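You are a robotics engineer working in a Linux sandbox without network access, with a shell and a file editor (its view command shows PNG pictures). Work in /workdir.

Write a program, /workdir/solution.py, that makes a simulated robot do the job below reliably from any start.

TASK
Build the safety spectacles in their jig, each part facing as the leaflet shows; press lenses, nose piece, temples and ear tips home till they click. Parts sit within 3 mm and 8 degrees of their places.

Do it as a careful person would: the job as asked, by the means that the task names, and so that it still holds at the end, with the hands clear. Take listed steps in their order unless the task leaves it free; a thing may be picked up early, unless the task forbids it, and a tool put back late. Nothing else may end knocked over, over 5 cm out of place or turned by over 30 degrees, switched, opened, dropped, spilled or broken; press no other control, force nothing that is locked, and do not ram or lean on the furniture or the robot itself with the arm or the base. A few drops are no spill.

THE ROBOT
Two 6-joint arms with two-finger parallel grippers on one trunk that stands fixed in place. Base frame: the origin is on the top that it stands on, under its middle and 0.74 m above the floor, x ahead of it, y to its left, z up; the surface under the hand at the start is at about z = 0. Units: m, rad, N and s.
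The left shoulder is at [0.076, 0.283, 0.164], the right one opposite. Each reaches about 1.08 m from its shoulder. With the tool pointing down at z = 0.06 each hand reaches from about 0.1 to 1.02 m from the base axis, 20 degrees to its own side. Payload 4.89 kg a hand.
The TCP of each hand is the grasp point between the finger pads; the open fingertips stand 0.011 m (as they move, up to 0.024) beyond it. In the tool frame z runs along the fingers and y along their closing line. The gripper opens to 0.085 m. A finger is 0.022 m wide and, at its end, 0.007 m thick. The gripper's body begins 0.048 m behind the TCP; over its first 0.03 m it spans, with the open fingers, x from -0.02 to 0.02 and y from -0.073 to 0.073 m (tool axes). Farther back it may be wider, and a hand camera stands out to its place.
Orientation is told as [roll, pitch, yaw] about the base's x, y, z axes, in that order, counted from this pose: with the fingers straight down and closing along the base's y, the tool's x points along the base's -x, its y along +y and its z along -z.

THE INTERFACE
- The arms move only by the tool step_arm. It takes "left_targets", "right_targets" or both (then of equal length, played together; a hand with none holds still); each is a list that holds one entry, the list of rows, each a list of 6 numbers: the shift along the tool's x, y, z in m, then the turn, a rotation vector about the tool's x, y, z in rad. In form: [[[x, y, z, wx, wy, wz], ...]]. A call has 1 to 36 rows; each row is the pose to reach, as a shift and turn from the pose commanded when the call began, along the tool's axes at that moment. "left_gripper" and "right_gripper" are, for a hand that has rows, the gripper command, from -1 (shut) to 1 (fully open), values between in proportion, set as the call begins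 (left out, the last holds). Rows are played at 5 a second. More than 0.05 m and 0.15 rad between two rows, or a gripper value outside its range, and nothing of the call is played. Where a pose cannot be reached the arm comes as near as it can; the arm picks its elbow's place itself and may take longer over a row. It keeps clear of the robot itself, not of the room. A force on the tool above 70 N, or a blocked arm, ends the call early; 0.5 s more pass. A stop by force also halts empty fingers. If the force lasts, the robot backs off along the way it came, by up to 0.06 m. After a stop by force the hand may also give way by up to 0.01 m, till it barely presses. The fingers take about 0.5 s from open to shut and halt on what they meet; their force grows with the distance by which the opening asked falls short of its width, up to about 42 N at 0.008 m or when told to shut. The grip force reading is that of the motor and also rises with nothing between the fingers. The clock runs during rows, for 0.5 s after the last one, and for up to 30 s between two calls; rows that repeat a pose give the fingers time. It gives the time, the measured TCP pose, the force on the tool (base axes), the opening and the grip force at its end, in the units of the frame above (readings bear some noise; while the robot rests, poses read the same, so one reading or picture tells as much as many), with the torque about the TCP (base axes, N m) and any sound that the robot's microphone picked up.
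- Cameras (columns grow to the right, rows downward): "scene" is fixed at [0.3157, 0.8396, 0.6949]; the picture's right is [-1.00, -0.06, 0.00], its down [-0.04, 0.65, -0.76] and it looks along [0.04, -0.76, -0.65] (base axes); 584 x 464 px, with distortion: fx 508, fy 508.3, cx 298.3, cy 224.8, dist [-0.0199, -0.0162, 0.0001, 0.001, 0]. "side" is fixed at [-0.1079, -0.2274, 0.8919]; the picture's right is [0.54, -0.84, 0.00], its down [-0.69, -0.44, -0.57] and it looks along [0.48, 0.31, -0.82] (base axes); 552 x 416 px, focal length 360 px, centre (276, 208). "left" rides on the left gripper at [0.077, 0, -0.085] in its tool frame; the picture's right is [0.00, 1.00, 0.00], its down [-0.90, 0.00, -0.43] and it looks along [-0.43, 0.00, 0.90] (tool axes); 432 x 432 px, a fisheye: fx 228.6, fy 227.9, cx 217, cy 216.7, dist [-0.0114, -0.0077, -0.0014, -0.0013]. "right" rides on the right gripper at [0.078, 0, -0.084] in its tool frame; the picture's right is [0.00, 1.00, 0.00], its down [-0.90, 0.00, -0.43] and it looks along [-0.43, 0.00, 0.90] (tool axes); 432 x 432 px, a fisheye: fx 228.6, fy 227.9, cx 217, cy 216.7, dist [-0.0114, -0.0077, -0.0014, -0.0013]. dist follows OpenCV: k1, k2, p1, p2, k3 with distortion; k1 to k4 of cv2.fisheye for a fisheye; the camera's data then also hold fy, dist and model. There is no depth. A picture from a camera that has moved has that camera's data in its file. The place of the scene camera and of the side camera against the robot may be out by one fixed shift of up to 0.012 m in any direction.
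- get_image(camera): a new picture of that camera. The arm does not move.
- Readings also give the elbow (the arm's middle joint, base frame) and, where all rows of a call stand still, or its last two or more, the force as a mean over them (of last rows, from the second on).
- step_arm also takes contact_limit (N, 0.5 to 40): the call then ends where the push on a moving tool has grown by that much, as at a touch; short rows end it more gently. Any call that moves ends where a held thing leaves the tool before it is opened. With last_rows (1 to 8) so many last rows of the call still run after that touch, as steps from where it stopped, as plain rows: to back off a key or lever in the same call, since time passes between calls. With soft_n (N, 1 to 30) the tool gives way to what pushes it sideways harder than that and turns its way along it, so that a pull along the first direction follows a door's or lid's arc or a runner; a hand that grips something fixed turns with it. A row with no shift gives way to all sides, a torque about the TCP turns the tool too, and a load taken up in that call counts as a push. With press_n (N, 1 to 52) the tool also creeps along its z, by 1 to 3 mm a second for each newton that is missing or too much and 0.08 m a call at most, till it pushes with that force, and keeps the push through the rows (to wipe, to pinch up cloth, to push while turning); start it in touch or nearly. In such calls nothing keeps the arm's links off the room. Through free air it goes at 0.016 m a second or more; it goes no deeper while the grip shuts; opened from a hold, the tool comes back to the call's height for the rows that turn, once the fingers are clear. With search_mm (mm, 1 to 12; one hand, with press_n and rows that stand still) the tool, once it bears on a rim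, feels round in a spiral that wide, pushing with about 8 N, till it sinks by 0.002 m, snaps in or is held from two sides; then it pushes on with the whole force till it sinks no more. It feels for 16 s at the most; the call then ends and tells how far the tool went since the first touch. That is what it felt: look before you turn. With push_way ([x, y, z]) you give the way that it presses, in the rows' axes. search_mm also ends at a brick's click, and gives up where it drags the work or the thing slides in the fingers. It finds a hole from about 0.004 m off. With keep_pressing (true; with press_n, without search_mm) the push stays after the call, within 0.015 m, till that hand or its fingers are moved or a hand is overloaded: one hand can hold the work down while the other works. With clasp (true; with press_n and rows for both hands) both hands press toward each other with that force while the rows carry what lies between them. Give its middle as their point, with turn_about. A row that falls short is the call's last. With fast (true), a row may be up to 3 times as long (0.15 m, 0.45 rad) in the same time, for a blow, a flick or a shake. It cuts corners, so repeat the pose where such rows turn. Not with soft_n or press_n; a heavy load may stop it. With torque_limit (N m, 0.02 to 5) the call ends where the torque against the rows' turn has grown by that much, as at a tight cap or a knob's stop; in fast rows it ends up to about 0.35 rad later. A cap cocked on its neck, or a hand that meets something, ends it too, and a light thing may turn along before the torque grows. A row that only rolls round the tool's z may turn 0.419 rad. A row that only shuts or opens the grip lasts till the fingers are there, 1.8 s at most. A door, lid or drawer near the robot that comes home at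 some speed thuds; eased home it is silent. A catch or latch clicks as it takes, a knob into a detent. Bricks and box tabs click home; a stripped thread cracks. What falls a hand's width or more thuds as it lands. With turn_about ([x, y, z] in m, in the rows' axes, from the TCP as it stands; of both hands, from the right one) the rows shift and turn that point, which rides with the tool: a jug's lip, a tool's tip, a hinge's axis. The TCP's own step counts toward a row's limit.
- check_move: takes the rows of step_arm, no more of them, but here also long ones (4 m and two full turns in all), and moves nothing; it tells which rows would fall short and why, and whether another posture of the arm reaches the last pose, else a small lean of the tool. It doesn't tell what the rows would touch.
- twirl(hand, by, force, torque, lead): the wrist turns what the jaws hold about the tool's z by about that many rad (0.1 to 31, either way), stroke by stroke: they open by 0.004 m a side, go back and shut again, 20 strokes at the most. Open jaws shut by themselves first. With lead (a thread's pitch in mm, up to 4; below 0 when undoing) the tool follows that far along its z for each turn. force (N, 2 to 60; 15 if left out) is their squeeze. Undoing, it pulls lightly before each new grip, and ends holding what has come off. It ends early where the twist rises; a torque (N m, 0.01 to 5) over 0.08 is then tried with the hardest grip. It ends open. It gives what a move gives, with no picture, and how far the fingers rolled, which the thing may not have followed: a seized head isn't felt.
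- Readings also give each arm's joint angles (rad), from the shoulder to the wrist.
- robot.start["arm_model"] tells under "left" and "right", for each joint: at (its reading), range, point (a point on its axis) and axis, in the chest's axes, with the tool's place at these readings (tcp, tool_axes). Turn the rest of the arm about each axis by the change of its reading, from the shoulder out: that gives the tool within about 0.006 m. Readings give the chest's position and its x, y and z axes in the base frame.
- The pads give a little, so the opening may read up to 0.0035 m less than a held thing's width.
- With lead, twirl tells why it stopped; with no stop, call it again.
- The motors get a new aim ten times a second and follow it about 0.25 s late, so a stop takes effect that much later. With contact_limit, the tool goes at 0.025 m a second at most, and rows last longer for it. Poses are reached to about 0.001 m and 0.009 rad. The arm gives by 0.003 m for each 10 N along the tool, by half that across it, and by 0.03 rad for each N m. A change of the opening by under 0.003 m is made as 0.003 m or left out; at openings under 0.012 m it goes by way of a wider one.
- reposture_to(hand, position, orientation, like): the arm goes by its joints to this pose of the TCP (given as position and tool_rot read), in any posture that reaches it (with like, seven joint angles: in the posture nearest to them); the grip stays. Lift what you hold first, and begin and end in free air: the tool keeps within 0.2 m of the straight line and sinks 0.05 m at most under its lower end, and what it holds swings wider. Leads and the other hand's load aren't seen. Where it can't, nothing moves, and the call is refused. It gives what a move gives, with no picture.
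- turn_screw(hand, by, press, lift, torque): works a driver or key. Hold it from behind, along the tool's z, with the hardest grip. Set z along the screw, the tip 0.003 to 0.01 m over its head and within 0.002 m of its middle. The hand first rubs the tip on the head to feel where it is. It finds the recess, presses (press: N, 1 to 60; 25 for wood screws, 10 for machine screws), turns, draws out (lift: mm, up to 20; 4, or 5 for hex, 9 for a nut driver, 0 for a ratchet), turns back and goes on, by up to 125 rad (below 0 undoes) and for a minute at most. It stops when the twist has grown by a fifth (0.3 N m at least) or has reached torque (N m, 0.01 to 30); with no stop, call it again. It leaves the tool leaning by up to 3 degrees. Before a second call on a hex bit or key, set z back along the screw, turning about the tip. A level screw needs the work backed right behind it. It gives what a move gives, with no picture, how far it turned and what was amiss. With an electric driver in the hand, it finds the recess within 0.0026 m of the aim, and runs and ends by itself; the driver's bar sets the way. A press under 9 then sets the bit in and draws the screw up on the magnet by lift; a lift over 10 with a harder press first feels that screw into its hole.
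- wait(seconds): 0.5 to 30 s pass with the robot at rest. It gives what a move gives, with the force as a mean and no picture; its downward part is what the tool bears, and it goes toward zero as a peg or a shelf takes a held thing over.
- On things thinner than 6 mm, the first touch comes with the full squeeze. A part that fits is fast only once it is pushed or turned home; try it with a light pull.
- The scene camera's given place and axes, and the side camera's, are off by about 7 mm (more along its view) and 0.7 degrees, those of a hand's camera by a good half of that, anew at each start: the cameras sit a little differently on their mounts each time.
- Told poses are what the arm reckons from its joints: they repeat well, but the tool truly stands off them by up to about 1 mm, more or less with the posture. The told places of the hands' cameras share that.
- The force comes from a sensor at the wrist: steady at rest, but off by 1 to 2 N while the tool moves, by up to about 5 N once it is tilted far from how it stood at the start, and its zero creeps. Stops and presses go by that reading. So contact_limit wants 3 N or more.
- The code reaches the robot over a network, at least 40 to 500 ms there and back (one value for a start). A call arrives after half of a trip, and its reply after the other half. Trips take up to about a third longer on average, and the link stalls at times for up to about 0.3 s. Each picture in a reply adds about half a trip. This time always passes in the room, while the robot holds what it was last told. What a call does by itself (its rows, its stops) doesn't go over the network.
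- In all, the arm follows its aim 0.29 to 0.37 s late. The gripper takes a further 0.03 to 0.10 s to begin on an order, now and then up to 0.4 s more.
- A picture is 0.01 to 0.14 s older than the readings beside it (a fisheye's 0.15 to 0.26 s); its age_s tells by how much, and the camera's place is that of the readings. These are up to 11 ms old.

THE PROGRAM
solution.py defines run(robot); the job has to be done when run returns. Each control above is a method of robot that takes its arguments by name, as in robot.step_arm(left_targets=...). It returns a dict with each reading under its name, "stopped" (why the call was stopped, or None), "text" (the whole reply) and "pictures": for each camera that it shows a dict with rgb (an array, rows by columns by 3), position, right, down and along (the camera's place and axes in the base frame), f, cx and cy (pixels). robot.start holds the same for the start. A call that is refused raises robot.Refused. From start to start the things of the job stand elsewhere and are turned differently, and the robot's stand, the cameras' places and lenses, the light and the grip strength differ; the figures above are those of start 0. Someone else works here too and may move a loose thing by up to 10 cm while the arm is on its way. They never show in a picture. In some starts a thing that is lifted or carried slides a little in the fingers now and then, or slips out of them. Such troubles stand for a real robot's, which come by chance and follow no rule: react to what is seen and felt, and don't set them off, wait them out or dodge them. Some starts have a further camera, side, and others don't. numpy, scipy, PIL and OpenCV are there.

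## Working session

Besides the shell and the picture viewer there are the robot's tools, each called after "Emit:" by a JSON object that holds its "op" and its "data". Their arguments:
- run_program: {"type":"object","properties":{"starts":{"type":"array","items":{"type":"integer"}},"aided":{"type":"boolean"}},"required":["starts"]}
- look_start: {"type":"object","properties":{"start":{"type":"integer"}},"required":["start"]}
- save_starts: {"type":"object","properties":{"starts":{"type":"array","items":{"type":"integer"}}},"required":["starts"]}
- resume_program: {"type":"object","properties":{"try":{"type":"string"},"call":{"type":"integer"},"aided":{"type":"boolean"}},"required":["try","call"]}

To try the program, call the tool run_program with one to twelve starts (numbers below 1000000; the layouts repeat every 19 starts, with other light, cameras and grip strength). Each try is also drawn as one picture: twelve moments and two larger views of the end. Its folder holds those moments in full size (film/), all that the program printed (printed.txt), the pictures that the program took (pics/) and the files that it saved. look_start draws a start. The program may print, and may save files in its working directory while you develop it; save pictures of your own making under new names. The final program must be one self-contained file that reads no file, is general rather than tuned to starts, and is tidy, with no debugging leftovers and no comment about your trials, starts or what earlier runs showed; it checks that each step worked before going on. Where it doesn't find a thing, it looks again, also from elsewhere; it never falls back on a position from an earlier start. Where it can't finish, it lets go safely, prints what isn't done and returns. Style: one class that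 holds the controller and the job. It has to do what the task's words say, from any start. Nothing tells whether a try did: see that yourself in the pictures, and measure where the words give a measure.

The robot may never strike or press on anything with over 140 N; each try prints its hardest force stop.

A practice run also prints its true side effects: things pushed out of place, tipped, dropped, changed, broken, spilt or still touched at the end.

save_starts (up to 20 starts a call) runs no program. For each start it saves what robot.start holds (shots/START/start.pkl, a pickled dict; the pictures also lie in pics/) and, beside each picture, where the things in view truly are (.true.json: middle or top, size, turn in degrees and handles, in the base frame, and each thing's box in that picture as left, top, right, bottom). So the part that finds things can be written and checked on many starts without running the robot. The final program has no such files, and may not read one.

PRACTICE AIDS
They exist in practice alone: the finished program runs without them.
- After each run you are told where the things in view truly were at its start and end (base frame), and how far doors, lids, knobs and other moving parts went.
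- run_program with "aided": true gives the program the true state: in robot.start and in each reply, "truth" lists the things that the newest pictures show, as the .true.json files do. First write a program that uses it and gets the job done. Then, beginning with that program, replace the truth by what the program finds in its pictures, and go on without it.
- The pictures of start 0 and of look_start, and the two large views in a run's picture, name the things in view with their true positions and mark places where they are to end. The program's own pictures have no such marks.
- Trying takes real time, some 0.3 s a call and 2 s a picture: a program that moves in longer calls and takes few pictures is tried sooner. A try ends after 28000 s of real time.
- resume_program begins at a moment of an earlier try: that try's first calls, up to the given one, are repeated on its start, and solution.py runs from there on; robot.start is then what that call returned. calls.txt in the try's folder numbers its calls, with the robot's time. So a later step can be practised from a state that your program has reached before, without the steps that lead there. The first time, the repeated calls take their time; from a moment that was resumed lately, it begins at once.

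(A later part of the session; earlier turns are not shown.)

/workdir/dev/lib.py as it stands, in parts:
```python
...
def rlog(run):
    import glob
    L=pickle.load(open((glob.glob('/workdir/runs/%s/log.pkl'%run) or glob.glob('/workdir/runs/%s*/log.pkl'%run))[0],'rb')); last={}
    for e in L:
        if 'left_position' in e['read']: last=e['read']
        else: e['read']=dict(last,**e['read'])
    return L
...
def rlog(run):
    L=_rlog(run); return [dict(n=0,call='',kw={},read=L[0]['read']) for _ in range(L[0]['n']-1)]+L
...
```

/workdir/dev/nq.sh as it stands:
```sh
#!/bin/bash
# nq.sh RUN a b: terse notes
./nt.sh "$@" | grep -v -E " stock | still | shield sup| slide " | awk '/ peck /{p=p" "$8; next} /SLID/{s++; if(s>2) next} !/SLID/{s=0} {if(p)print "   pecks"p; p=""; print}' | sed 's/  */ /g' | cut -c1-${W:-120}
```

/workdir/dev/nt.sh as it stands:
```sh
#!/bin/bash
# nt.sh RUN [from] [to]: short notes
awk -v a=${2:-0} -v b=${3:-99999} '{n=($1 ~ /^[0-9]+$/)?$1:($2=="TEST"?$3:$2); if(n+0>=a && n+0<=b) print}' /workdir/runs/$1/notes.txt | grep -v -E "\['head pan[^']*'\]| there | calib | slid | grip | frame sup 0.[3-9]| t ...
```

Emit:
{"op": "run_program", "data": {"starts": [153,161,165,170,158,159,160,162,167,168,156,157], "aided": true}}

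```text
start 153: the program ran to its end; ended at 869 s after 477 calls; force stops 0; side effects: none; picture: runs/041_start153/film.png
truly, at the start (base frame, m): side shield middle [0.187, -0.292, 0.017], turned 57.0 degrees; side shield middle [0.398, -0.237, 0.029], turned 99.0 degrees; nose piece middle [0.196, 0.229, 0.006], turned 166.0 degrees; safety lens middle [0.425, 0.196, 0.025], turned -98.0 degrees; safety frame temple middle [0.368, -0.196, 0.066], turned -88.0 degrees; ear tip middle [0.367, -0.317, 0.034], turned -88.0 degrees; safety lens middle [0.412, 0.107, 0.025], turned -98.0 degrees; safety frame temple middle [0.44, -0.193, 0.066], turned -88.0 degrees; ear tip middle [0.439, -0.314, 0.034], turned -88.0 degrees; leaflet middle [0.633, -0.019, 0.133], turned -89.0 degrees; sealed poly bag box middle [0.68, -0.57, 0.035], turned -93.0 degrees; lens rest middle [0.389, 0.156, 0.011], turned -98.0 degrees; safety frame front middle [0.3, -0.05, 0.03], turned -90.0 degrees; temple holder middle [0.404, -0.255, 0.015], turned -88.0 degrees
truly, at the end (base frame, m): side shield middle [0.298, 0.016, 0.051], turned -90.0 degrees; side shield middle [0.297, -0.117, 0.051], turned -90.0 degrees; nose piece middle [0.301, -0.05, 0.035], turned -90.0 degrees; safety lens middle [0.3, -0.017, 0.031], turned -91.0 degrees; safety frame temple middle [0.309, -0.117, 0.088], turned -90.0 degrees; ear tip middle [0.305, -0.117, 0.157], turned -91.0 degrees; safety lens middle [0.3, -0.083, 0.031], turned -91.0 degrees; safety frame temple middle [0.31, 0.016, 0.088], turned -90.0 degrees; ear tip middle [0.306, 0.016, 0.157], turned -90.0 degrees; safety frame bench lamp switch middle [0.737, 0.603, 0.341], turned to 20.0 degrees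 (shut 0.0, open 20.0); sealed screw box middle [0.67, 0.474, 0.105], turned -86.0 degrees; temple holder middle [0.404, -0.256, 0.015], turned -88.0 degrees; sealed screw box middle [0.67, 0.48, 0.035], turned -93.0 degrees
truly, parts that move: safety frame bench lamp switch turns from 0 (shut) to 20 (open) degrees: 20 at the start, 20 to 20 on the way, 20 at the end
the spectacles are built
END built 9 calls 477 sim 868 real 1008 cpu 90 moved325 moved374

start 161: the program ran to its end; ended at 1129 s after 610 calls; force stops 0; side effects: none; picture: runs/041_start161/film.png
truly, at the start (base frame, m): side shield middle [0.383, 0.103, 0.017], turned 71.0 degrees; side shield middle [0.216, -0.307, 0.029], turned 111.0 degrees; nose piece middle [0.375, -0.101, 0.006], turned 78.0 degrees; safety lens middle [0.334, 0.267, 0.025], turned -86.0 degrees; safety frame temple middle [0.182, -0.225, 0.066], turned -52.0 degrees; ear tip middle [0.251, -0.323, 0.034], turned -52.0 degrees; safety lens middle [0.34, 0.177, 0.025], turned -86.0 degrees; safety frame temple middle [0.238, -0.181, 0.066], turned -52.0 degrees; ear tip middle [0.308, -0.279, 0.034], turned -52.0 degrees; leaflet middle [0.596, 0.0, 0.133], turned -88.0 degrees; sealed poly bag box middle [0.68, -0.52, 0.035], turned -93.0 degrees; temple holder middle [0.245, -0.252, 0.015], turned -52.0 degrees; safety frame front middle [0.3, 0.0, 0.03], turned -90.0 degrees; lens rest middle [0.307, 0.22, 0.011], turned -86.0 degrees; sealed screw box middle [0.67, 0.524, 0.105], turned -86.0 degrees
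truly, at the end (base frame, m): side shield middle [0.297, 0.066, 0.051], turned -88.0 degrees; side shield middle [0.297, -0.066, 0.051], turned -90.0 degrees; nose piece middle [0.3, 0.0, 0.035], turned -90.0 degrees; safety lens middle [0.3, 0.033, 0.031], turned -90.0 degrees; safety frame temple middle [0.309, 0.067, 0.088], turned -90.0 degrees; ear tip middle [0.305, -0.066, 0.157], turned -90.0 degrees; safety lens middle [0.3, -0.033, 0.031], turned -90.0 degrees; safety frame temple middle [0.308, -0.066, 0.088], turned -90.0 degrees; ear tip middle [0.305, 0.067, 0.157], turned -90.0 degrees; safety frame bench lamp switch middle [0.737, 0.653, 0.341], turned to 20.0 degrees (shut 0.0, open 20.0); sealed screw box middle [0.67, 0.524, 0.105], turned -86.0 degrees; steel test ball middle [0.32, 0.391, 0.012], turned -76.0 degrees; odds tin middle [0.32, 0.391, 0.009], turned -76.0 degrees
truly, parts that move: safety frame bench lamp switch turns from 0 (shut) to 20 (open) degrees: 20 at the start, 20 to 20 on the way, 20 at the end
the lens did not click
the spectacles are built
END built 9 calls 610 sim 1129 real 1377 cpu 147 slid135 slid311 moved466 moved513

start 165: the program ran to its end; ended at 931 s after 474 calls; force stops 1, the hardest at 70 N; side effects: none; picture: runs/041_start165/film.png
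truly, at the start (base frame, m): side shield middle [0.216, -0.1, 0.029], turned -48.0 degrees; side shield middle [0.425, -0.059, 0.017], turned 38.0 degrees; nose piece middle [0.187, 0.104, 0.006], turned 134.0 degrees; safety lens middle [0.349, 0.348, 0.025], turned -95.0 degrees; safety frame temple middle [0.213, -0.047, 0.066], turned -124.0 degrees; ear tip middle [0.141, -0.143, 0.034], turned -124.0 degrees; safety lens middle [0.341, 0.258, 0.025], turned -95.0 degrees; safety frame temple middle [0.273, -0.087, 0.066], turned -124.0 degrees; ear tip middle [0.201, -0.183, 0.034], turned -124.0 degrees; leaflet middle [0.61, 0.066, 0.133], turned -88.0 degrees; safety frame front middle [0.3, 0.1, 0.03], turned -90.0 degrees; lens rest middle [0.315, 0.305, 0.011], turned -95.0 degrees; sealed poly bag box middle [0.68, -0.42, 0.035], turned -93.0 degrees
truly, at the end (base frame, m): side shield middle [0.297, 0.034, 0.051], turned -91.0 degrees; side shield middle [0.299, 0.166, 0.051], turned -91.0 degrees; nose piece middle [0.301, 0.1, 0.035], turned -90.0 degrees; safety lens middle [0.3, 0.133, 0.031], turned -91.0 degrees; safety frame temple middle [0.31, 0.166, 0.088], turned -91.0 degrees; ear tip middle [0.306, 0.166, 0.157], turned -90.0 degrees; safety lens middle [0.3, 0.067, 0.031], turned -91.0 degrees; safety frame temple middle [0.308, 0.033, 0.088], turned -91.0 degrees; ear tip middle [0.304, 0.033, 0.157], turned -90.0 degrees; sealed screw box middle [0.67, 0.624, 0.105], turned -86.0 degrees; steel test ball middle [0.338, 0.492, 0.012], turned -64.0 degrees; sealed poly bag box middle [0.68, -0.42, 0.035], turned -93.0 degrees; odds tin middle [0.338, 0.492, 0.009], turned -64.0 degrees
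truly, parts that move: safety frame bench lamp switch turns from 0 (shut) to 20 (open) degrees: 20 at the start, 20 to 20 on the way, 20 at the end
the spectacles are built
END built 9 calls 474 sim 931 real 1167 cpu 111 moved321 moved370

start 170: the program ran to its end; ended at 778 s after 454 calls; force stops 0; side effects: none; picture: runs/041_start170/film.png
truly, at the start (base frame, m): side shield middle [0.396, -0.222, 0.029], turned 4.0 degrees; side shield middle [0.225, -0.152, 0.017], turned -38.0 degrees; nose piece middle [0.401, -0.019, 0.006], turned 43.0 degrees; safety lens middle [0.243, 0.259, 0.025], turned -101.0 degrees; safety frame temple middle [0.307, -0.194, 0.066], turned -81.0 degrees; ear tip middle [0.319, -0.314, 0.034], turned -81.0 degrees; safety lens middle [0.226, 0.171, 0.025], turned -101.0 degrees; safety frame temple middle [0.378, -0.183, 0.066], turned -81.0 degrees; ear tip middle [0.39, -0.303, 0.034], turned -81.0 degrees; leaflet middle [0.597, 0.097, 0.133], turned -100.0 degrees; sealed poly bag box middle [0.68, -0.52, 0.035], turned -93.0 degrees; temple holder middle [0.348, -0.249, 0.015], turned -81.0 degrees; safety frame front middle [0.3, 0.0, 0.03], turned -90.0 degrees; steel test ball middle [0.399, 0.315, 0.012], turned -118.0 degrees; odds tin middle [0.399, 0.315, 0.009], turned -118.0 degrees
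truly, at the end (base frame, m): side shield middle [0.297, -0.066, 0.051], turned -91.0 degrees; side shield middle [0.298, 0.066, 0.051], turned -88.0 degrees; nose piece middle [0.301, 0.0, 0.035], turned -90.0 degrees; safety lens middle [0.3, 0.033, 0.031], turned -90.0 degrees; safety frame temple middle [0.308, -0.067, 0.088], turned -90.0 degrees; ear tip middle [0.305, -0.067, 0.157], turned -90.0 degrees; safety lens middle [0.3, -0.033, 0.031], turned -91.0 degrees; safety frame temple middle [0.31, 0.066, 0.088], turned -91.0 degrees; ear tip middle [0.306, 0.066, 0.157], turned -90.0 degrees; sealed screw box middle [0.67, 0.524, 0.105], turned -86.0 degrees; steel test ball middle [0.399, 0.315, 0.012], turned -118.0 degrees; odds tin middle [0.399, 0.315, 0.009], turned -118.0 degrees
truly, parts that move: safety frame bench lamp switch turns from 0 (shut) to 20 (open) degrees: 20 at the start, 20 to 20 on the way, 20 at the end
the spectacles are built
END built 9 calls 454 sim 777 real 951 cpu 90 slid91 slid176 moved311 slid349 moved355 moved355

start 158: the program ran to its end; ended at 1102 s after 567 calls; force stops 1, the hardest at 70 N; side effects: none; picture: runs/041_start158/film.png
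truly, at the start (base frame, m): side shield middle [0.346, 0.04, 0.025], turned 167.0 degrees; side shield middle [0.462, -0.197, 0.004], turned 125.0 degrees; nose piece middle [0.45, 0.1, 0.006], turned -51.0 degrees; safety lens middle [0.266, 0.306, 0.025], turned -86.0 degrees; safety frame temple middle [0.299, -0.173, 0.066], turned -57.0 degrees; ear tip middle [0.359, -0.277, 0.034], turned -57.0 degrees; safety lens middle [0.272, 0.216, 0.025], turned -86.0 degrees; safety frame temple middle [0.359, -0.134, 0.066], turned -57.0 degrees; ear tip middle [0.419, -0.238, 0.034], turned -57.0 degrees; leaflet middle [0.595, 0.024, 0.133], turned -87.0 degrees; safety frame front middle [0.3, 0.05, 0.03], turned -90.0 degrees; sealed poly bag box middle [0.68, -0.47, 0.035], turned -93.0 degrees; temple holder middle [0.359, -0.205, 0.015], turned -57.0 degrees; lens rest middle [0.239, 0.258, 0.011], turned -86.0 degrees; steel test ball middle [0.275, 0.406, 0.012], turned -128.0 degrees; odds tin middle [0.275, 0.406, 0.009], turned -128.0 degrees
truly, at the end (base frame, m): side shield middle [0.297, 0.116, 0.051], turned -92.0 degrees; side shield middle [0.298, -0.017, 0.051], turned -89.0 degrees; nose piece middle [0.301, 0.05, 0.035], turned -90.0 degrees; safety lens middle [0.3, 0.083, 0.031], turned -90.0 degrees; safety frame temple middle [0.309, -0.017, 0.088], turned -90.0 degrees; ear tip middle [0.306, -0.017, 0.157], turned -90.0 degrees; safety lens middle [0.3, 0.017, 0.031], turned -90.0 degrees; safety frame temple middle [0.309, 0.116, 0.088], turned -90.0 degrees; ear tip middle [0.305, 0.116, 0.157], turned -91.0 degrees; sealed screw box middle [0.67, 0.574, 0.105], turned -86.0 degrees; sealed poly bag box middle [0.68, -0.47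, 0.035], turned -93.0 degrees
truly, parts that move: safety frame bench lamp switch turns from 0 (shut) to 20 (open) degrees: 20 at the start, 20 to 20 on the way, 20 at the end
the side shield is not where it was seen
the spectacles are built
END built 9 calls 567 sim 1101 real 1255 cpu 130 moved326 moved343 moved472

start 159: the program ran to its end; ended at 1141 s after 564 calls; force stops 0; side effects: none; picture: runs/041_start159/film.png
truly, at the start (base frame, m): side shield middle [0.414, -0.177, 0.017], turned 6.0 degrees; side shield middle [0.401, 0.03, 0.017], turned 31.0 degrees; nose piece middle [0.175, 0.252, 0.011], turned 147.0 degrees; safety lens middle [0.299, 0.359, 0.025], turned -109.0 degrees; safety frame temple middle [0.274, -0.082, 0.066], turned -104.0 degrees; ear tip middle [0.239, -0.197, 0.034], turned -104.0 degrees; safety lens middle [0.27, 0.274, 0.025], turned -109.0 degrees; safety frame temple middle [0.344, -0.099, 0.066], turned -104.0 degrees; ear tip middle [0.308, -0.214, 0.034], turned -104.0 degrees; sealed poly bag box middle [0.68, -0.42, 0.035], turned -93.0 degrees; leaflet middle [0.555, 0.092, 0.133], turned -89.0 degrees; steel test ball middle [0.404, 0.345, 0.012], turned -78.0 degrees; odds tin middle [0.404, 0.345, 0.009], turned -78.0 degrees; safety frame front middle [0.3, 0.1, 0.03], turned -90.0 degrees; lens rest middle [0.257, 0.326, 0.011], turned -109.0 degrees
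truly, at the end (base frame, m): side shield middle [0.298, 0.034, 0.051], turned -90.0 degrees; side shield middle [0.298, 0.167, 0.051], turned -91.0 degrees; nose piece middle [0.301, 0.1, 0.035], turned -90.0 degrees; safety lens middle [0.301, 0.133, 0.031], turned -90.0 degrees; safety frame temple middle [0.31, 0.167, 0.088], turned -90.0 degrees; ear tip middle [0.306, 0.167, 0.157], turned -90.0 degrees; safety lens middle [0.3, 0.067, 0.031], turned -90.0 degrees; safety frame temple middle [0.309, 0.034, 0.088], turned -90.0 degrees; ear tip middle [0.305, 0.034, 0.157], turned -90.0 degrees; steel test ball middle [0.404, 0.345, 0.012], turned -78.0 degrees; odds tin middle [0.404, 0.345, 0.009], turned -78.0 degrees; sealed screw box middle [0.67, 0.624, 0.105], turned -86.0 degrees; sealed poly bag box middle [0.68, -0.42, 0.035], turned -93.0 degrees
truly, parts that move: safety frame bench lamp switch turns from 0 (shut) to 20 (open) degrees: 20 at the start, 20 to 20 on the way, 20 at the end
the lens slipped out of the fingers
the spectacles are built
END built 9 calls 564 sim 1141 real 1327 cpu 137 moved418 moved466

start 160: the program ran to its end; ended at 992 s after 471 calls; force stops 1, the hardest at 70 N; side effects: none; picture: runs/041_start160/film.png
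truly, at the start (base frame, m): side shield middle [0.314, -0.061, 0.017], turned 134.0 degrees; side shield middle [0.193, 0.095, 0.022], turned 51.0 degrees; nose piece middle [0.14, -0.02, 0.006], turned 20.0 degrees; safety lens middle [0.334, 0.314, 0.025], turned -82.0 degrees; safety frame temple middle [0.125, -0.148, 0.066], turned -90.0 degrees; ear tip middle [0.118, -0.268, 0.034], turned -90.0 degrees; safety lens middle [0.346, 0.225, 0.025], turned -82.0 degrees; safety frame temple middle [0.197, -0.148, 0.066], turned -90.0 degrees; ear tip middle [0.19, -0.268, 0.034], turned -90.0 degrees; leaflet middle [0.524, 0.09, 0.133], turned -90.0 degrees; sealed poly bag box middle [0.63, -0.47, 0.035], turned -93.0 degrees; lens rest middle [0.311, 0.266, 0.011], turned -82.0 degrees; safety frame front middle [0.25, 0.05, 0.03], turned -90.0 degrees
truly, at the end (base frame, m): side shield middle [0.247, -0.017, 0.051], turned -89.0 degrees; side shield middle [0.248, 0.116, 0.051], turned -90.0 degrees; nose piece middle [0.251, 0.05, 0.035], turned -90.0 degrees; safety lens middle [0.25, 0.083, 0.031], turned -90.0 degrees; safety frame temple middle [0.259, 0.116, 0.088], turned -90.0 degrees; ear tip middle [0.255, 0.116, 0.157], turned -90.0 degrees; safety lens middle [0.25, 0.017, 0.031], turned -90.0 degrees; safety frame temple middle [0.258, -0.017, 0.088], turned -90.0 degrees; ear tip middle [0.255, -0.017, 0.157], turned -90.0 degrees; sealed screw box middle [0.62, 0.574, 0.105], turned -86.0 degrees; sealed poly bag box middle [0.63, -0.47, 0.035], turned -93.0 degrees; sealed screw box middle [0.62, 0.58, 0.035], turned -93.0 degrees
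truly, parts that move: safety frame bench lamp switch turns from 0 (shut) to 20 (open) degrees: 20 at the start, 20 to 20 on the way, 20 at the end
the spectacles are built
END built 9 calls 471 sim 991 real 1254 cpu 115 moved119 moved319 moved372

start 162: the program ran to its end; ended at 1440 s after 811 calls; force stops 0; side effects: none; picture: runs/041_start162/film.png
truly, at the start (base frame, m): side shield middle [0.333, -0.306, 0.017], turned 104.0 degrees; side shield middle [0.308, -0.073, 0.009], turned -93.0 degrees; nose piece middle [0.215, -0.006, 0.006], turned -7.0 degrees; safety lens middle [0.352, 0.311, 0.025], turned -91.0 degrees; safety frame temple middle [0.341, -0.113, 0.066], turned -91.0 degrees; ear tip middle [0.332, -0.233, 0.034], turned -91.0 degrees; safety lens middle [0.35, 0.221, 0.025], turned -91.0 degrees; safety frame temple middle [0.413, -0.114, 0.066], turned -91.0 degrees; ear tip middle [0.404, -0.234, 0.034], turned -91.0 degrees; leaflet middle [0.587, 0.034, 0.133], turned -88.0 degrees; sealed poly bag box middle [0.68, -0.47, 0.035], turned -93.0 degrees; safety frame front middle [0.3, 0.05, 0.03], turned -90.0 degrees
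truly, at the end (base frame, m): side shield middle [0.297, -0.017, 0.051], turned -90.0 degrees; side shield middle [0.298, 0.116, 0.051], turned -91.0 degrees; nose piece middle [0.301, 0.05, 0.035], turned -91.0 degrees; safety lens middle [0.3, 0.083, 0.031], turned -90.0 degrees; safety frame temple middle [0.309, -0.017, 0.088], turned -90.0 degrees; ear tip middle [0.305, -0.017, 0.157], turned -90.0 degrees; safety lens middle [0.3, 0.017, 0.031], turned -90.0 degrees; safety frame temple middle [0.309, 0.116, 0.088], turned -91.0 degrees; ear tip middle [0.305, 0.116, 0.157], turned -91.0 degrees; sealed screw box middle [0.67, 0.574, 0.105], turned -86.0 degrees; steel test ball middle [0.363, 0.408, 0.012], turned -75.0 degrees; odds tin middle [0.363, 0.408, 0.009], turned -75.0 degrees; sealed poly bag box middle [0.68, -0.47, 0.035], turned -93.0 degrees
truly, parts that move: safety frame bench lamp switch turns from 0 (shut) to 20 (open) degrees: 20 at the start, 20 to 20 on the way, 20 at the end
the temple does not go in
no grip takes the temple to its seat
the spectacles are built
END built 9 calls 811 sim 1440 real 1726 cpu 252 slid246 slid279 moved287 moved429 moved465 moved664

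start 167: the program ran to its end; ended at 1173 s after 572 calls; force stops 0; side effects: none; picture: runs/041_start167/film.png
truly, at the start (base frame, m): side shield middle [0.45, -0.097, 0.017], turned -69.0 degrees; side shield middle [0.359, -0.003, 0.017], turned -162.0 degrees; nose piece middle [0.431, 0.096, 0.006], turned 29.0 degrees; safety lens middle [0.259, 0.267, 0.025], turned -67.0 degrees; safety frame temple middle [0.186, -0.173, 0.066], turned -116.0 degrees; ear tip middle [0.127, -0.277, 0.034], turned -116.0 degrees; safety lens middle [0.295, 0.184, 0.025], turned -67.0 degrees; safety frame temple middle [0.251, -0.205, 0.066], turned -116.0 degrees; ear tip middle [0.192, -0.309, 0.034], turned -116.0 degrees; leaflet middle [0.637, -0.02, 0.133], turned -91.0 degrees; sealed screw box middle [0.67, 0.524, 0.105], turned -86.0 degrees; safety frame front middle [0.3, 0.0, 0.03], turned -90.0 degrees; sealed poly bag box middle [0.68, -0.52, 0.035], turned -93.0 degrees; lens rest middle [0.249, 0.214, 0.011], turned -67.0 degrees
truly, at the end (base frame, m): side shield middle [0.298, -0.067, 0.051], turned -92.0 degrees; side shield middle [0.297, 0.066, 0.051], turned -89.0 degrees; nose piece middle [0.301, -0.001, 0.035], turned -89.0 degrees; safety lens middle [0.3, -0.034, 0.031], turned -90.0 degrees; safety frame temple middle [0.309, 0.066, 0.088], turned -89.0 degrees; ear tip middle [0.305, 0.066, 0.157], turned -90.0 degrees; safety lens middle [0.3, 0.032, 0.031], turned -89.0 degrees; safety frame temple middle [0.31, -0.067, 0.088], turned -89.0 degrees; ear tip middle [0.306, -0.067, 0.157], turned -91.0 degrees; sealed screw box middle [0.67, 0.524, 0.105], turned -86.0 degrees
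truly, parts that move: safety frame bench lamp switch turns from 0 (shut) to 20 (open) degrees: 20 at the start, 20 to 20 on the way, 20 at the end
the nose piece slipped out of the fingers
the spectacles are built
END built 9 calls 572 sim 1172 real 1350 cpu 123 slid175 moved421 slid466 moved470 slid513

start 168: the program ran to its end; ended at 889 s after 486 calls; force stops 0; side effects: none; picture: runs/041_start168/film.png
truly, at the start (base frame, m): side shield middle [0.208, -0.242, 0.017], turned -43.0 degrees; side shield middle [0.283, -0.266, 0.017], turned -38.0 degrees; nose piece middle [0.135, 0.118, 0.006], turned 177.0 degrees; safety lens middle [0.323, 0.381, 0.025], turned -75.0 degrees; safety frame temple middle [0.293, -0.067, 0.066], turned -78.0 degrees; ear tip middle [0.312, -0.186, 0.034], turned -78.0 degrees; safety lens middle [0.346, 0.294, 0.025], turned -75.0 degrees; safety frame temple middle [0.364, -0.052, 0.066], turned -78.0 degrees; ear tip middle [0.383, -0.171, 0.034], turned -78.0 degrees; leaflet middle [0.599, 0.206, 0.133], turned -88.0 degrees; sealed poly bag box middle [0.68, -0.42, 0.035], turned -93.0 degrees; sealed screw box middle [0.67, 0.624, 0.105], turned -86.0 degrees; lens rest middle [0.306, 0.33, 0.011], turned -75.0 degrees; safety frame front middle [0.3, 0.1, 0.03], turned -90.0 degrees
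truly, at the end (base frame, m): side shield middle [0.298, 0.166, 0.051], turned -90.0 degrees; side shield middle [0.297, 0.034, 0.051], turned -92.0 degrees; nose piece middle [0.301, 0.1, 0.035], turned -90.0 degrees; safety lens middle [0.301, 0.133, 0.031], turned -90.0 degrees; safety frame temple middle [0.308, 0.033, 0.088], turned -90.0 degrees; ear tip middle [0.305, 0.033, 0.157], turned -90.0 degrees; safety lens middle [0.3, 0.067, 0.031], turned -91.0 degrees; safety frame temple middle [0.31, 0.166, 0.088], turned -91.0 degrees; ear tip middle [0.306, 0.166, 0.157], turned -91.0 degrees; leaflet middle [0.599, 0.206, 0.133], turned -88.0 degrees; sealed screw box middle [0.67, 0.624, 0.105], turned -86.0 degrees; sealed poly bag box middle [0.68, -0.42, 0.035], turned -93.0 degrees
truly, parts that move: safety frame bench lamp switch turns from 0 (shut) to 20 (open) degrees: 20 at the start, 20 to 20 on the way, 20 at the end
the spectacles are built
END built 9 calls 486 sim 889 real 1143 cpu 113 moved291 moved337 moved387

start 156: the program ran to its end; ended at 1188 s after 536 calls; force stops 0; side effects: none; picture: runs/041_start156/film.png
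truly, at the start (base frame, m): side shield middle [0.174, 0.228, 0.005], turned 139.0 degrees; side shield middle [0.266, -0.137, 0.017], turned 1.0 degrees; nose piece middle [0.42, 0.379, 0.006], turned 163.0 degrees; safety lens middle [0.259, 0.379, 0.025], turned -94.0 degrees; safety frame temple middle [0.131, -0.114, 0.066], turned -67.0 degrees; ear tip middle [0.173, -0.227, 0.034], turned -67.0 degrees; safety lens middle [0.252, 0.289, 0.025], turned -94.0 degrees; safety frame temple middle [0.197, -0.086, 0.066], turned -67.0 degrees; ear tip middle [0.239, -0.199, 0.034], turned -67.0 degrees; leaflet middle [0.532, 0.065, 0.133], turned -96.0 degrees; sealed screw box middle [0.57, 0.624, 0.105], turned -86.0 degrees; sealed screw box middle [0.57, 0.63, 0.035], turned -93.0 degrees; safety frame front middle [0.2, 0.1, 0.03], turned -90.0 degrees; temple holder middle [0.185, -0.156, 0.015], turned -67.0 degrees; steel test ball middle [0.194, 0.492, 0.012], turned -75.0 degrees; odds tin middle [0.194, 0.492, 0.009], turned -75.0 degrees
truly, at the end (base frame, m): side shield middle [0.197, 0.166, 0.051], turned -88.0 degrees; side shield middle [0.199, 0.034, 0.051], turned -90.0 degrees; nose piece middle [0.201, 0.1, 0.035], turned -89.0 degrees; safety lens middle [0.2, 0.133, 0.031], turned -89.0 degrees; safety frame temple middle [0.208, 0.167, 0.088], turned -89.0 degrees; ear tip middle [0.206, 0.034, 0.157], turned -90.0 degrees; safety lens middle [0.2, 0.067, 0.031], turned -89.0 degrees; safety frame temple middle [0.21, 0.034, 0.088], turned -90.0 degrees; ear tip middle [0.204, 0.167, 0.157], turned -89.0 degrees; sealed screw box middle [0.57, 0.624, 0.105], turned -86.0 degrees; sealed poly bag box middle [0.58, -0.42, 0.035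], turned -93.0 degrees
truly, parts that move: safety frame bench lamp switch turns from 0 (shut) to 20 (open) degrees: 20 at the start, 20 to 20 on the way, 20 at the end
the spectacles are built
END built 9 calls 536 sim 1187 real 1348 cpu 118 slid94 slid157 moved385 moved435

start 157: the program ran to its end; ended at 994 s after 505 calls; force stops 0; side effects: none; picture: runs/041_start157/film.png
truly, at the start (base frame, m): side shield middle [0.103, 0.067, 0.017], turned -160.0 degrees; side shield middle [0.272, 0.107, 0.005], turned 146.0 degrees; nose piece middle [0.316, 0.162, 0.006], turned -111.0 degrees; safety lens middle [0.235, 0.313, 0.025], turned -106.0 degrees; safety frame temple middle [0.142, -0.194, 0.066], turned -59.0 degrees; ear tip middle [0.197, -0.301, 0.034], turned -59.0 degrees; safety lens middle [0.21, 0.226, 0.025], turned -106.0 degrees; safety frame temple middle [0.204, -0.158, 0.066], turned -59.0 degrees; ear tip middle [0.259, -0.264, 0.034], turned -59.0 degrees; leaflet middle [0.501, -0.025, 0.133], turned -93.0 degrees; sealed poly bag box middle [0.58, -0.47, 0.035], turned -93.0 degrees; sealed screw box middle [0.57, 0.574, 0.105], turned -86.0 degrees; temple holder middle [0.2, -0.229, 0.015], turned -59.0 degrees; sealed screw box middle [0.57, 0.58, 0.035], turned -93.0 degrees; lens rest middle [0.193, 0.278, 0.011], turned -106.0 degrees; steel test ball middle [0.231, 0.447, 0.012], turned -114.0 degrees
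truly, at the end (base frame, m): side shield middle [0.198, -0.016, 0.051], turned -90.0 degrees; side shield middle [0.198, 0.117, 0.051], turned -90.0 degrees; nose piece middle [0.201, 0.05, 0.035], turned -90.0 degrees; safety lens middle [0.2, 0.017, 0.031], turned -90.0 degrees; safety frame temple middle [0.209, 0.117, 0.088], turned -90.0 degrees; ear tip middle [0.205, -0.016, 0.157], turned -90.0 degrees; safety lens middle [0.2, 0.083, 0.031], turned -90.0 degrees; safety frame temple middle [0.209, -0.016, 0.088], turned -90.0 degrees; ear tip middle [0.205, 0.117, 0.157], turned -90.0 degrees; sealed screw box middle [0.57, 0.574, 0.105], turned -86.0 degrees; sealed poly bag box middle [0.58, -0.47, 0.035], turned -93.0 degrees; sealed screw box middle [0.57, 0.58, 0.035], turned -93.0 degrees
truly, parts that move: safety frame bench lamp switch turns from 0 (shut) to 20 (open) degrees: 20 at the start, 20 to 20 on the way, 20 at the end
the spectacles are built
END built 9 calls 505 sim 993 real 1252 cpu 121 moved351 moved399
```

```bash
cd /workdir/dev; echo 161; ./nq.sh 041_start161 100 300 | head -40; echo 162; ./nq.sh 041_start162 200 620 | head -70
```

```text
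161
 102 press push 19.0 sunk -1.5 snap
 123 plan lens left lean 0/0 w 33.7 open 48 cost -0.5 score 0.88 err [-0.6, -1.0, -0.6] y0 t0 
 134 held sup 0.89 n 108 moved [-0.1, 0.1, 0.0, -1.6, -0.0, 0.1] err [-0.5, -1.0, -0.7] y0 t0 
 SLID 135 lens [-1.9, -0.5, 0.3] y0 t-1 w 34.0
 pecks 3.4 3.1
 151 press push 53.4 sunk -1.0 
 164 press push 54.1 sunk -1.0 
 176 press push 53.5 sunk -1.2 
 181 trouble #### the lens did not click 
 250 seated high 0.1 
 265 plan lens right lean 5/0 w 33.7 open 48 cost -0.5 score 0.89 err [0.1, -0.4, -0.2] y0 t1 
 282 press push 26.9 sunk -1.8 snap
162
 201 plan temple left lean 0/0 w 3.9 open 18 cost -1.4 score 0.90 err [-0.1, -0.8, 0.6] y0 t0 
 213 held sup 0.72 n 141 moved [0.2, -0.5, 0.0, -2.9, -0.4, -1.0] err [0.6, 0.2, -0.5] y0 t0 
 pecks 2.9
 220 press push 38.4 sunk -0.2 
 233 watch sup 0.94 n 180 moved [-4.5, 0.3, 3.4, 1.4, 40.2, -0.1] err [-0.5, -0.6, -0.5] y0 t0 
 239 held sup 0.84 n 106 moved [0.2, 0.1, 0.1, 1.9, -0.5, -0.7] err [2.2, -1.0, -3.8] y0 t-3 
 pecks 3.0
 SLID 246 temple [2.0, 0.2, -1.1] y0 t-4 w 4.1
 248 press push 53.0 sunk -1.2 
 262 watch sup 0.91 n 164 moved [-8.4, 0.5, 4.3, -2.0, 89.7, -1.1] err [-0.2, 0.5, -1.4] y0 t-1 
 269 held sup 0.86 n 104 moved [0.1, -0.1, 0.0, 1.6, -0.8, -0.5] err [3.5, -0.2, -4.4] y0 t-6 
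 pecks 1.9
 278 press push 52.9 sunk -1.5 
 SLID 279 temple [1.7, -0.0, -1.5] y0 t-7 w 4.1
 281 trouble #### the temple does not go in 
 pecks 12.1
 MOVED 287 safety frame temple by 63 to [449, -118, 36]
 363 frame sup 0.00 n 0 moved [0.6, -0.5, 0.2, 0.0, -0.0, -11.2] 
 363 seated high 0.0 
 409 seated high 0.4 
 MOVED 429 safety frame temple by 22 to [442, -108, 17]
 429 shove x -27.5 y 47.6 went 55.6 
 MOVED 465 safety frame temple by 34 to [432, -78, 2]
 465 shove x -27.5 y 47.6 went 55.1 
 496 plan temple right lean 0/0 w 6.0 open 20 cost 0.2 score 0.87 VIA TABLE err [1.5, 0.5, 0.6] y1 t0 
 528 plan temple left lean 15/74 w 6.0 open 20 cost 5.4 score 0.76 err [0.2, -0.1, -0.2] y0 t0 
 540 held sup 0.57 n 218 moved [1.0, 0.9, -0.9, 6.0, -2.1, 0.1] err [0.4, -0.1, -0.6] y1 t0 
 pecks 1.2
 543 press push 19.7 sunk -1.6 snap
 572 plan temple right lean 0/0 w 3.9 open 18 cost -1.4 score 0.85 err [0.2, 0.0, -0.1] y0 t0 
 583 held sup 0.74 n 123 moved [0.2, 0.0, 0.1, -1.1, -1.0, 0.3] err [0.3, 0.6, 0.1] y1 t0 
 pecks 1.5
 587 press push 17.5 sunk -1.5 snap
 617 plan side shield left lean 16/59 w 15.4 open 29 cost 6.4 score 0.80 VIA TABLE err [0.7, -0.1, -0.9] y5 t1 
```

```bash
cd /workdir/dev; echo 159; ./nq.sh 041_start159 50 200 | head -30; echo 158; ./nq.sh 041_start158 280 480 | head -40; echo 160;  ./nq.sh 041_start160 90 135 | head -20
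```

```text
159
 85 plan lens right lean 0/0 w 33.7 open 48 cost -0.4 score 0.96 err [0.6, 0.9, -0.1] y0 t0 
 96 held sup 0.64 n 114 moved [0.2, 0.2, -0.1, -0.4, -0.1, -0.1] err [0.3, 0.7, 0.3] y0 t0 
 pecks 1.7
 110 press push 42.6 sunk -1.2 snap
 134 plan lens left lean 0/0 w 33.7 open 48 cost -0.4 score 0.98 err [0.5, 0.2, -0.3] y0 t0 
 ! 141 ['stopped in row 8 (left hand): the held thing left the tool; the commanded pose is now the measured one']
 141 trouble #### the lens slipped out of the fingers 
 199 seated high 0.2 
158
 309 plan side shield left lean 0/0 w 2.3 open 9 cost 2.6 score 0.77 err [-1.2, -0.7, -0.4] y0 t0 
 320 held sup 0.60 n 30 moved [-0.2, -0.4, -0.1, -0.0, 0.5, -0.1] err [0.6, -0.1, -0.6] y0 t0 
 pecks 102.0
 MOVED 326 side shield by 38 to [297, 117, 51]
 MOVED 343 side shield by 98 to [414, -111, 5]
 358 trouble #### the side shield is not where it was seen 
 400 seated high 0.8 
 419 plan side shield left lean 30/59 w 15.4 open 29 cost 7.4 score 0.90 VIA TABLE err [-0.9, -0.4, -0.9] y129 t0 
 454 plan side shield right lean 0/0 w 9.1 open 23 cost -1.1 score 0.92 err [-1.0, -1.2, 0.3] y0 t0 
 466 held sup 0.74 n 74 moved [0.2, -1.2, 0.0, 0.4, -0.4, -1.1] err [-0.9, -1.7, -0.1] y0 t0 
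 pecks 102.2
 MOVED 472 side shield by 38 to [298, -17, 51]
160
 92 held sup 0.83 n 108 moved [-0.4, -0.1, 0.1, -1.3, 0.1, 0.1] err [-0.7, 0.4, -0.4] y0 t-1 
 pecks 0.9
 104 press push 37.8 sunk -1.6 snap
 MOVED 119 sealed screw box by 70 to [620, 574, 105]
 125 plan lens left lean 0/0 w 33.7 open 48 cost -0.5 score 0.89 err [-0.1, 0.7, -0.5] y0 t0 
```

```bash
cd /workdir/dev; cat r.sh; ./r.sh <<'E'
L=rlog('041_start162')
for e in L:
    if 208<=e['n']<=290:
        r=e['read']; tr=[x for x in r.get('truth') or [] if x['name']=='safety frame temple' and x['centre'][0]<0.38 and x['centre'][1]>-0.06]
        fr=[x for x in r.get('truth') or [] if x['name']=='safety frame front']
        if e['call']=='step_arm' and 'left_targets' in e['kw']:
            print(e['n'],np.round(np.array(r['left_position'])*1000,1).tolist(),np.round(r['left_tool_rot'],3).tolist(),np.round(r['left_contact_force'],1).tolist(),'w%.1f'%(r['left_width']*1000),[(np.round(np.array(x['centre'])*1000).astype(int).tolist(),x['yaw'],x['tilt']) for x in tr+fr],(r['stopped'] or '')[:20])
E
```

```text
#!/bin/bash
# r.sh: runs python from stdin with lib loaded
cd /workdir/dev; export OMP_NUM_THREADS=1 OPENBLAS_NUM_THREADS=1
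(echo "from lib import *"; cat) > /workdir/dev/_tmp_$$.py; python /workdir/dev/_tmp_$$.py "$@"; rm -f /workdir/dev/_tmp_$$.py
208 [415.4, -114.6, 106.3] [-0.002, 0.004, -0.021] [0.2, 0.0, -0.4] w4.1 [([300, 50, 30], -90.0, 0)] 
209 [415.9, -114.4, 141.0] [-0.002, 0.004, -0.021] [0.3, 0.1, -1.5] w4.1 [([300, 50, 30], -90.0, 0)] 
210 [415.9, -114.4, 176.2] [-0.002, 0.004, -0.021] [0.4, 0.1, -1.6] w4.1 [([300, 50, 30], -90.0, 0)] 
212 [310.6, 116.6, 179.6] [0.0, -0.005, 0.007] [0.6, -0.2, -1.5] w4.1 [([308, 117, 140], -90.0, 0), ([300, 50, 30], -90.0, 0)] 
214 [311.1, 116.7, 142.8] [-0.002, 0.014, -0.003] [0.3, 0.0, -0.8] w4.1 [([308, 117, 103], -90.0, 1), ([300, 50, 30], -90.0, 0)] 
215 [311.5, 116.6, 134.6] [-0.002, 0.014, -0.002] [0.2, -0.6, -0.4] w4.1 [([308, 116, 95], -90.0, 1), ([300, 50, 30], -90.0, 0)] stopped in row 12 (l
216 [311.4, 116.2, 134.6] [0.0, 0.014, -0.003] [-0.3, 1.1, 12.9] w4.1 [([308, 116, 95], -90.0, 1), ([300, 50, 30], -90.0, 0)] 
217 [311.8, 116.1, 134.5] [0.0, 0.017, -0.003] [-1.0, 1.2, 20.7] w4.1 [([308, 116, 95], -90.0, 1), ([300, 50, 30], -90.0, 0)] 
218 [312.1, 116.2, 134.6] [-0.002, 0.017, -0.003] [-1.7, 1.2, 28.1] w4.1 [([308, 116, 95], -90.0, 1), ([300, 50, 30], -90.0, 0)] 
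219 [313.3, 116.0, 134.5] [-0.002, 0.014, -0.003] [-0.6, 1.4, 34.5] w4.1 [([310, 116, 95], -90.0, 2), ([300, 50, 30], -90.0, 0)] 
220 [313.7, 115.6, 134.4] [0.0, 0.01, -0.004] [0.8, 2.6, 38.0] w4.1 [([310, 116, 95], -90.0, 2), ([300, 50, 30], -90.0, 0)] 
221 [313.0, 116.3, 134.4] [-0.003, 0.004, -0.002] [3.2, 0.2, 13.9] w4.1 [([309, 116, 95], -90.0, 2), ([300, 50, 30], -90.0, 0)] 
222 [312.3, 116.5, 134.4] [-0.003, 0.009, -0.002] [1.7, -0.3, 3.8] w4.1 [([308, 117, 95], -90.0, 2), ([300, 50, 30], -90.0, 0)] 
223 [311.8, 116.3, 134.4] [0.0, 0.012, -0.004] [1.2, 0.3, 1.9] w4.1 [([307, 116, 95], -90.0, 2), ([300, 50, 30], -89.0, 0)] 
224 [311.2, 116.6, 153.2] [-0.002, 0.014, -0.002] [0.5, 0.1, -2.0] w4.1 [([307, 117, 114], -90.0, 3), ([300, 50, 30], -89.0, 0)] 
226 [310.1, 116.9, 181.9] [-0.003, 0.024, 0.007] [-0.4, 0.0, -1.4] w4.1 [([305, 117, 142], -90.0, 3), ([300, 50, 30], -89.0, 0)] 
238 [310.2, 116.8, 181.9] [-0.003, 0.023, 0.007] [0.3, 0.4, -1.6] w4.1 [([306, 117, 142], -90.0, 3), ([300, 50, 30], -89.0, 0)] 
240 [310.2, 117.4, 141.5] [0.0, 0.016, 0.016] [0.1, -0.3, -0.6] w4.1 [([306, 117, 102], -89.0, 3), ([300, 50, 30], -89.0, 0)] 
241 [310.2, 117.3, 134.4] [0.0, 0.016, 0.016] [0.6, 0.0, -0.2] w4.1 [([306, 117, 95], -89.0, 3), ([300, 50, 30], -89.0, 0)] stopped in row 11 (l
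242 [310.7, 117.6, 134.4] [-0.004, 0.021, 0.014] [-1.2, 0.0, 12.7] w4.1 [([306, 117, 95], -89.0, 3), ([300, 50, 30], -89.0, 0)] 
243 [310.6, 116.9, 134.4] [0.002, 0.019, 0.014] [-1.2, 1.8, 20.4] w4.1 [([306, 117, 95], -89.0, 3), ([300, 50, 30], -89.0, 0)] 
244 [311.6, 117.1, 134.4] [-0.002, 0.02, 0.014] [-1.6, 1.5, 27.8] w4.1 [([307, 117, 95], -89.0, 3), ([300, 50, 30], -89.0, 0)] 
245 [312.5, 116.8, 134.1] [0.0, 0.016, 0.014] [-0.4, 2.2, 34.9] w4.1 [([308, 117, 95], -89.0, 4), ([300, 50, 30], -89.0, 0)] 
246 [313.2, 116.4, 133.8] [0.002, 0.012, 0.014] [1.0, 3.5, 41.7] w4.1 [([308, 117, 95], -89.0, 5), ([300, 50, 30], -89.0, 0)] 
247 [314.4, 116.7, 133.5] [0.0, 0.007, 0.014] [2.5, 2.8, 45.8] w4.1 [([309, 117, 94], -89.0, 6), ([300, 50, 30], -89.0, 0)] 
248 [314.9, 116.7, 133.2] [0.0, 0.0, 0.014] [5.2, 3.5, 52.8] w4.1 [([310, 117, 94], -89.0, 6), ([300, 50, 30], -89.0, 0)] 
249 [313.7, 117.0, 133.5] [-0.002, -0.009, 0.016] [6.5, 1.5, 20.3] w4.1 [([309, 117, 95], -89.0, 6), ([300, 50, 30], -89.0, 0)] 
250 [312.3, 117.2, 133.3] [-0.002, -0.005, 0.015] [5.8, 0.5, 7.9] w4.1 [([308, 117, 95], -89.0, 4), ([300, 50, 30], -89.0, 0)] 
251 [310.9, 117.7, 133.6] [-0.001, 0.012, 0.015] [1.2, 0.4, 4.0] w4.1 [([306, 117, 95], -89.0, 5), ([300, 50, 30], -89.0, 0)] 
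252 [310.4, 117.5, 133.6] [0.0, 0.012, 0.015] [0.9, 0.2, 1.5] w4.1 [([306, 117, 95], -89.0, 5), ([300, 50, 30], -89.0, 0)] 
253 [310.0, 117.7, 152.8] [0.0, 0.016, 0.016] [-0.2, -0.2, -1.6] w4.1 [([305, 117, 114], -89.0, 5), ([300, 50, 30], -89.0, 0)] 
255 [310.2, 117.8, 182.2] [-0.005, 0.021, 0.015] [-0.1, -0.2, -1.7] w4.1 [([305, 117, 143], -89.0, 6), ([300, 50, 30], -89.0, 0)] 
268 [310.3, 117.8, 182.2] [-0.005, 0.021, 0.015] [-0.2, 0.3, -1.9] w4.1 [([305, 117, 143], -89.0, 6), ([300, 50, 30], -89.0, 0)] 
270 [309.3, 117.6, 141.6] [-0.005, 0.021, 0.015] [-0.1, -0.1, -0.6] w4.1 [([304, 117, 103], -89.0, 6), ([300, 50, 30], -89.0, 0)] 
271 [309.5, 117.8, 133.4] [-0.005, 0.021, 0.015] [0.0, -0.2, -0.2] w4.1 [([304, 117, 95], -89.0, 6), ([300, 50, 30], -89.0, 0)] stopped in row 12 (l
272 [310.3, 117.2, 133.5] [-0.004, 0.027, 0.014] [-1.8, 0.9, 12.5] w4.1 [([305, 117, 95], -89.0, 6), ([300, 50, 30], -89.0, 0)] 
273 [310.2, 116.8, 133.5] [0.0, 0.024, 0.014] [-1.1, 2.2, 20.1] w4.1 [([305, 117, 95], -89.0, 6), ([300, 50, 30], -89.0, 0)] 
274 [310.6, 116.8, 133.4] [-0.002, 0.021, 0.014] [-1.3, 2.2, 27.9] w4.1 [([305, 117, 95], -89.0, 6), ([300, 50, 30], -89.0, 0)] 
275 [311.8, 116.8, 133.2] [-0.002, 0.016, 0.014] [0.0, 2.3, 34.6] w4.1 [([306, 117, 95], -89.0, 7), ([300, 50, 30], -89.0, 0)] 
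276 [312.7, 116.1, 132.9] [0.002, 0.012, 0.014] [1.8, 3.8, 41.6] w4.1 [([307, 116, 95], -89.0, 8), ([300, 50, 30], -89.0, 0)] 
277 [313.8, 116.4, 132.6] [0.0, 0.007, 0.014] [3.0, 3.5, 46.1] w4.1 [([308, 116, 94], -89.0, 9), ([300, 50, 30], -89.0, 0)] 
278 [314.8, 116.6, 131.9] [-0.002, 0.002, 0.014] [5.5, 4.0, 52.7] w4.1 [([309, 116, 94], -89.0, 10), ([300, 50, 30], -89.0, 0)] 
279 [313.1, 116.6, 132.4] [-0.002, -0.01, 0.014] [7.5, 1.6, 18.2] w4.1 [([307, 117, 95], -89.0, 9), ([300, 50, 30], -89.0, 0)] 
280 [309.1, 117.1, 127.9] [-0.002, 0.016, 0.014] [-0.3, 0.3, -0.7] w4.1 [([303, 117, 90], -89.0, 9), ([300, 50, 30], -89.0, 0)] 
281 [309.0, 117.2, 148.2] [-0.002, 0.016, 0.014] [-0.3, 0.4, -1.2] w4.1 [([303, 117, 111], -89.0, 9), ([300, 50, 30], -89.0, 0)] 
283 [414.3, -113.6, 180.9] [-0.005, 0.021, -0.019] [-0.1, 0.2, -1.0] w4.1 [([300, 50, 30], -89.0, 0)] 
284 [414.3, -113.9, 137.8] [-0.005, 0.021, -0.021] [-0.3, -0.1, -0.1] w4.1 [([300, 50, 30], -89.0, 0)] 
285 [414.7, -114.6, 122.0] [-0.004, 0.021, -0.021] [-0.3, 0.3, 2.9] w4.1 [([300, 50, 30], -89.0, 0)] 
286 [414.7, -114.7, 122.0] [-0.005, 0.021, -0.021] [-0.4, 0.1, 0.5] w4.1 [([300, 50, 30], -89.0, 0)] stopped in row 4 (le
287 [414.7, -114.7, 121.9] [-0.005, 0.021, -0.021] [-0.4, 0.4, -0.2] w10.8 [([300, 50, 30], -89.0, 0)] 
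288 [414.7, -113.9, 191.7] [-0.005, 0.021, -0.021] [0.0, 0.2, -1.3] w10.8 [([300, 50, 30], -89.0, 0)] 
290 [469.6, 401.4, 418.1] [-0.005, 0.0, -0.004] [0.2, 0.0, -0.8] w10.8 [] 
```

```bash
cd /workdir/dev; grep -n -E " frame | calib | held | slid | grip | watch | still | there " ../runs/041_start162/notes.txt | head -40 | cut -c1-150
```

```text
1:  31 calib sup 0.59 n 852 moved [-0.6, -4.6, 0.0, 0.0, 0.0, -0.6]  
2:  31 calib sup 0.63 n 682 moved [-1.1, -0.5, 0.0, 0.0, 0.0, 11.1]  
4:  45 calib sup 0.73 n 2247 moved [0.6, -0.2, 0.0, 0.0, 0.0, -1.7]  
5:  61 calib sup 0.69 n 2360 moved [-0.1, -0.5, 0.0, 0.0, 0.0, 0.4]  
8:  79 there sup 0.99 n 104 moved [0.6, 0.6, 0.8, -23.1, 3.2, 6.8] err [0.8, 0.2, -0.2] y0 t1 
9:  82 grip width 34.0 height -0.4 
10:  86 frame sup 0.87 n 289 moved [0.1, 0.2, 0.9, -0.2, -0.0, 1.2]  
11:  86 held sup 0.76 n 119 moved [0.6, 0.0, 0.1, -1.6, -0.1, -0.2] err [0.6, -0.8, -0.9] y0 t0 
12:  86 slid sup 0.95 n 121 moved [0.6, 0.4, 1.1, -19.4, 0.2, -1.0] err [0.6, -0.4, 0.2] y0 t1 
16:  122 there sup 1.00 n 104 moved [0.8, 0.2, 0.7, -19.9, 1.2, -1.7] err [1.4, 0.3, -0.0] y0 t1 
17:  125 grip width 34.0 height 0.0 
18:  129 frame sup 0.83 n 327 moved [0.6, 0.3, 0.2, 0.3, -0.0, -7.7]  
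19:  129 held sup 0.67 n 110 moved [1.0, -0.1, 0.1, -0.9, -0.2, -0.0] err [0.7, -0.5, -0.8] y0 t0 
20:  129 slid sup 0.96 n 109 moved [1.1, 0.4, 1.7, -20.3, -0.2, -0.4] err [0.8, 0.1, 0.8] y0 t1 
24:  162 there sup 0.88 n 93 moved [-0.3, 0.3, 0.1, -9.2, -4.0, -3.9] err [0.0, 0.4, 0.2] y0 t0 
25:  165 grip width 14.0 height 0.0 
26:  169 frame sup 0.71 n 290 moved [-0.7, -0.1, -0.5, 0.0, 0.0, 7.8]  
27:  169 held sup 0.84 n 102 moved [0.7, 0.1, 0.5, 0.2, -0.3, -0.6] err [0.3, -0.5, -0.4] y1 t-2 
28:  169 slid sup 0.86 n 104 moved [1.1, 0.1, 0.1, 0.3, -1.0, -0.6] err [0.7, -0.5, -0.7] y1 t-2 
32:  205 there sup 0.96 n 83 moved [-0.1, -0.4, -0.0, -1.9, -1.6, 6.7] err [-0.3, -1.1, 0.5] y0 t0 
33:  208 grip width 4.1 height 0.3 
34:  213 frame sup 0.52 n 193 moved [-0.6, -0.3, -0.7, -0.1, 0.0, -1.7]  
35:  213 held sup 0.72 n 141 moved [0.2, -0.5, 0.0, -2.9, -0.4, -1.0] err [0.6, 0.2, -0.5] y0 t0 
36:  213 slid sup 0.87 n 107 moved [2.1, -0.5, -3.7, 1.7, -15.5, -1.1] err [1.7, 0.0, -4.2] y0 t1 
39:  233 frame sup 0.77 n 322 moved [0.4, 0.1, 0.7, -0.1, -0.1, 9.3]  
40:  233 still sup 0.88 n 181 moved [-4.3, 0.4, 1.6, 1.7, 32.3, -0.1] err [-0.7, -0.6, -2.3] y0 t-1 
41:  233 watch sup 0.94 n 180 moved [-4.5, 0.3, 3.4, 1.4, 40.2, -0.1] err [-0.5, -0.6, -0.5] y0 t0 
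42:  239 frame sup 0.49 n 183 moved [-0.1, 0.3, -0.1, -0.1, 0.0, 10.9]  
43:  239 held sup 0.84 n 106 moved [0.2, 0.1, 0.1, 1.9, -0.5, -0.7] err [2.2, -1.0, -3.8] y0 t-3 
44:  239 slid sup 0.87 n 105 moved [4.9, -0.1, -1.6, 1.7, -7.2, -0.1] err [6.5, -1.1, -5.4] y0 t-3 
48:  262 frame sup 0.74 n 341 moved [0.2, -0.4, 1.1, 0.1, -0.2, -0.7]  
49:  262 still sup 0.83 n 163 moved [-7.6, 0.5, 1.1, -2.6, 64.4, 0.1] err [-0.7, 0.5, -4.5] y0 t-2 
50:  262 watch sup 0.91 n 164 moved [-8.4, 0.5, 4.3, -2.0, 89.7, -1.1] err [-0.2, 0.5, -1.4] y0 t-1 
51:  269 frame sup 0.47 n 181 moved [0.0, 0.1, 0.1, -0.0, 0.0, 0.7]  
52:  269 held sup 0.86 n 104 moved [0.1, -0.1, 0.0, 1.6, -0.8, -0.5] err [3.5, -0.2, -4.4] y0 t-6 
53:  269 slid sup 0.89 n 103 moved [0.3, -0.1, 1.0, 0.9, 33.7, -0.5] err [5.6, -0.2, -3.5] y0 t-4 
59:   MOVED 287 safety frame temple by 63 to [449, -118, 36]
63:  363 frame sup 0.00 n 0 moved [0.6, -0.5, 0.2, 0.0, -0.0, -11.2]  
65:  369 trouble #### no grip takes the temple to its seat 
68:  409 frame sup 0.66 n 707 moved [-0.0, 0.3, 0.3, 0.4, -0.2, 8.5]  
```

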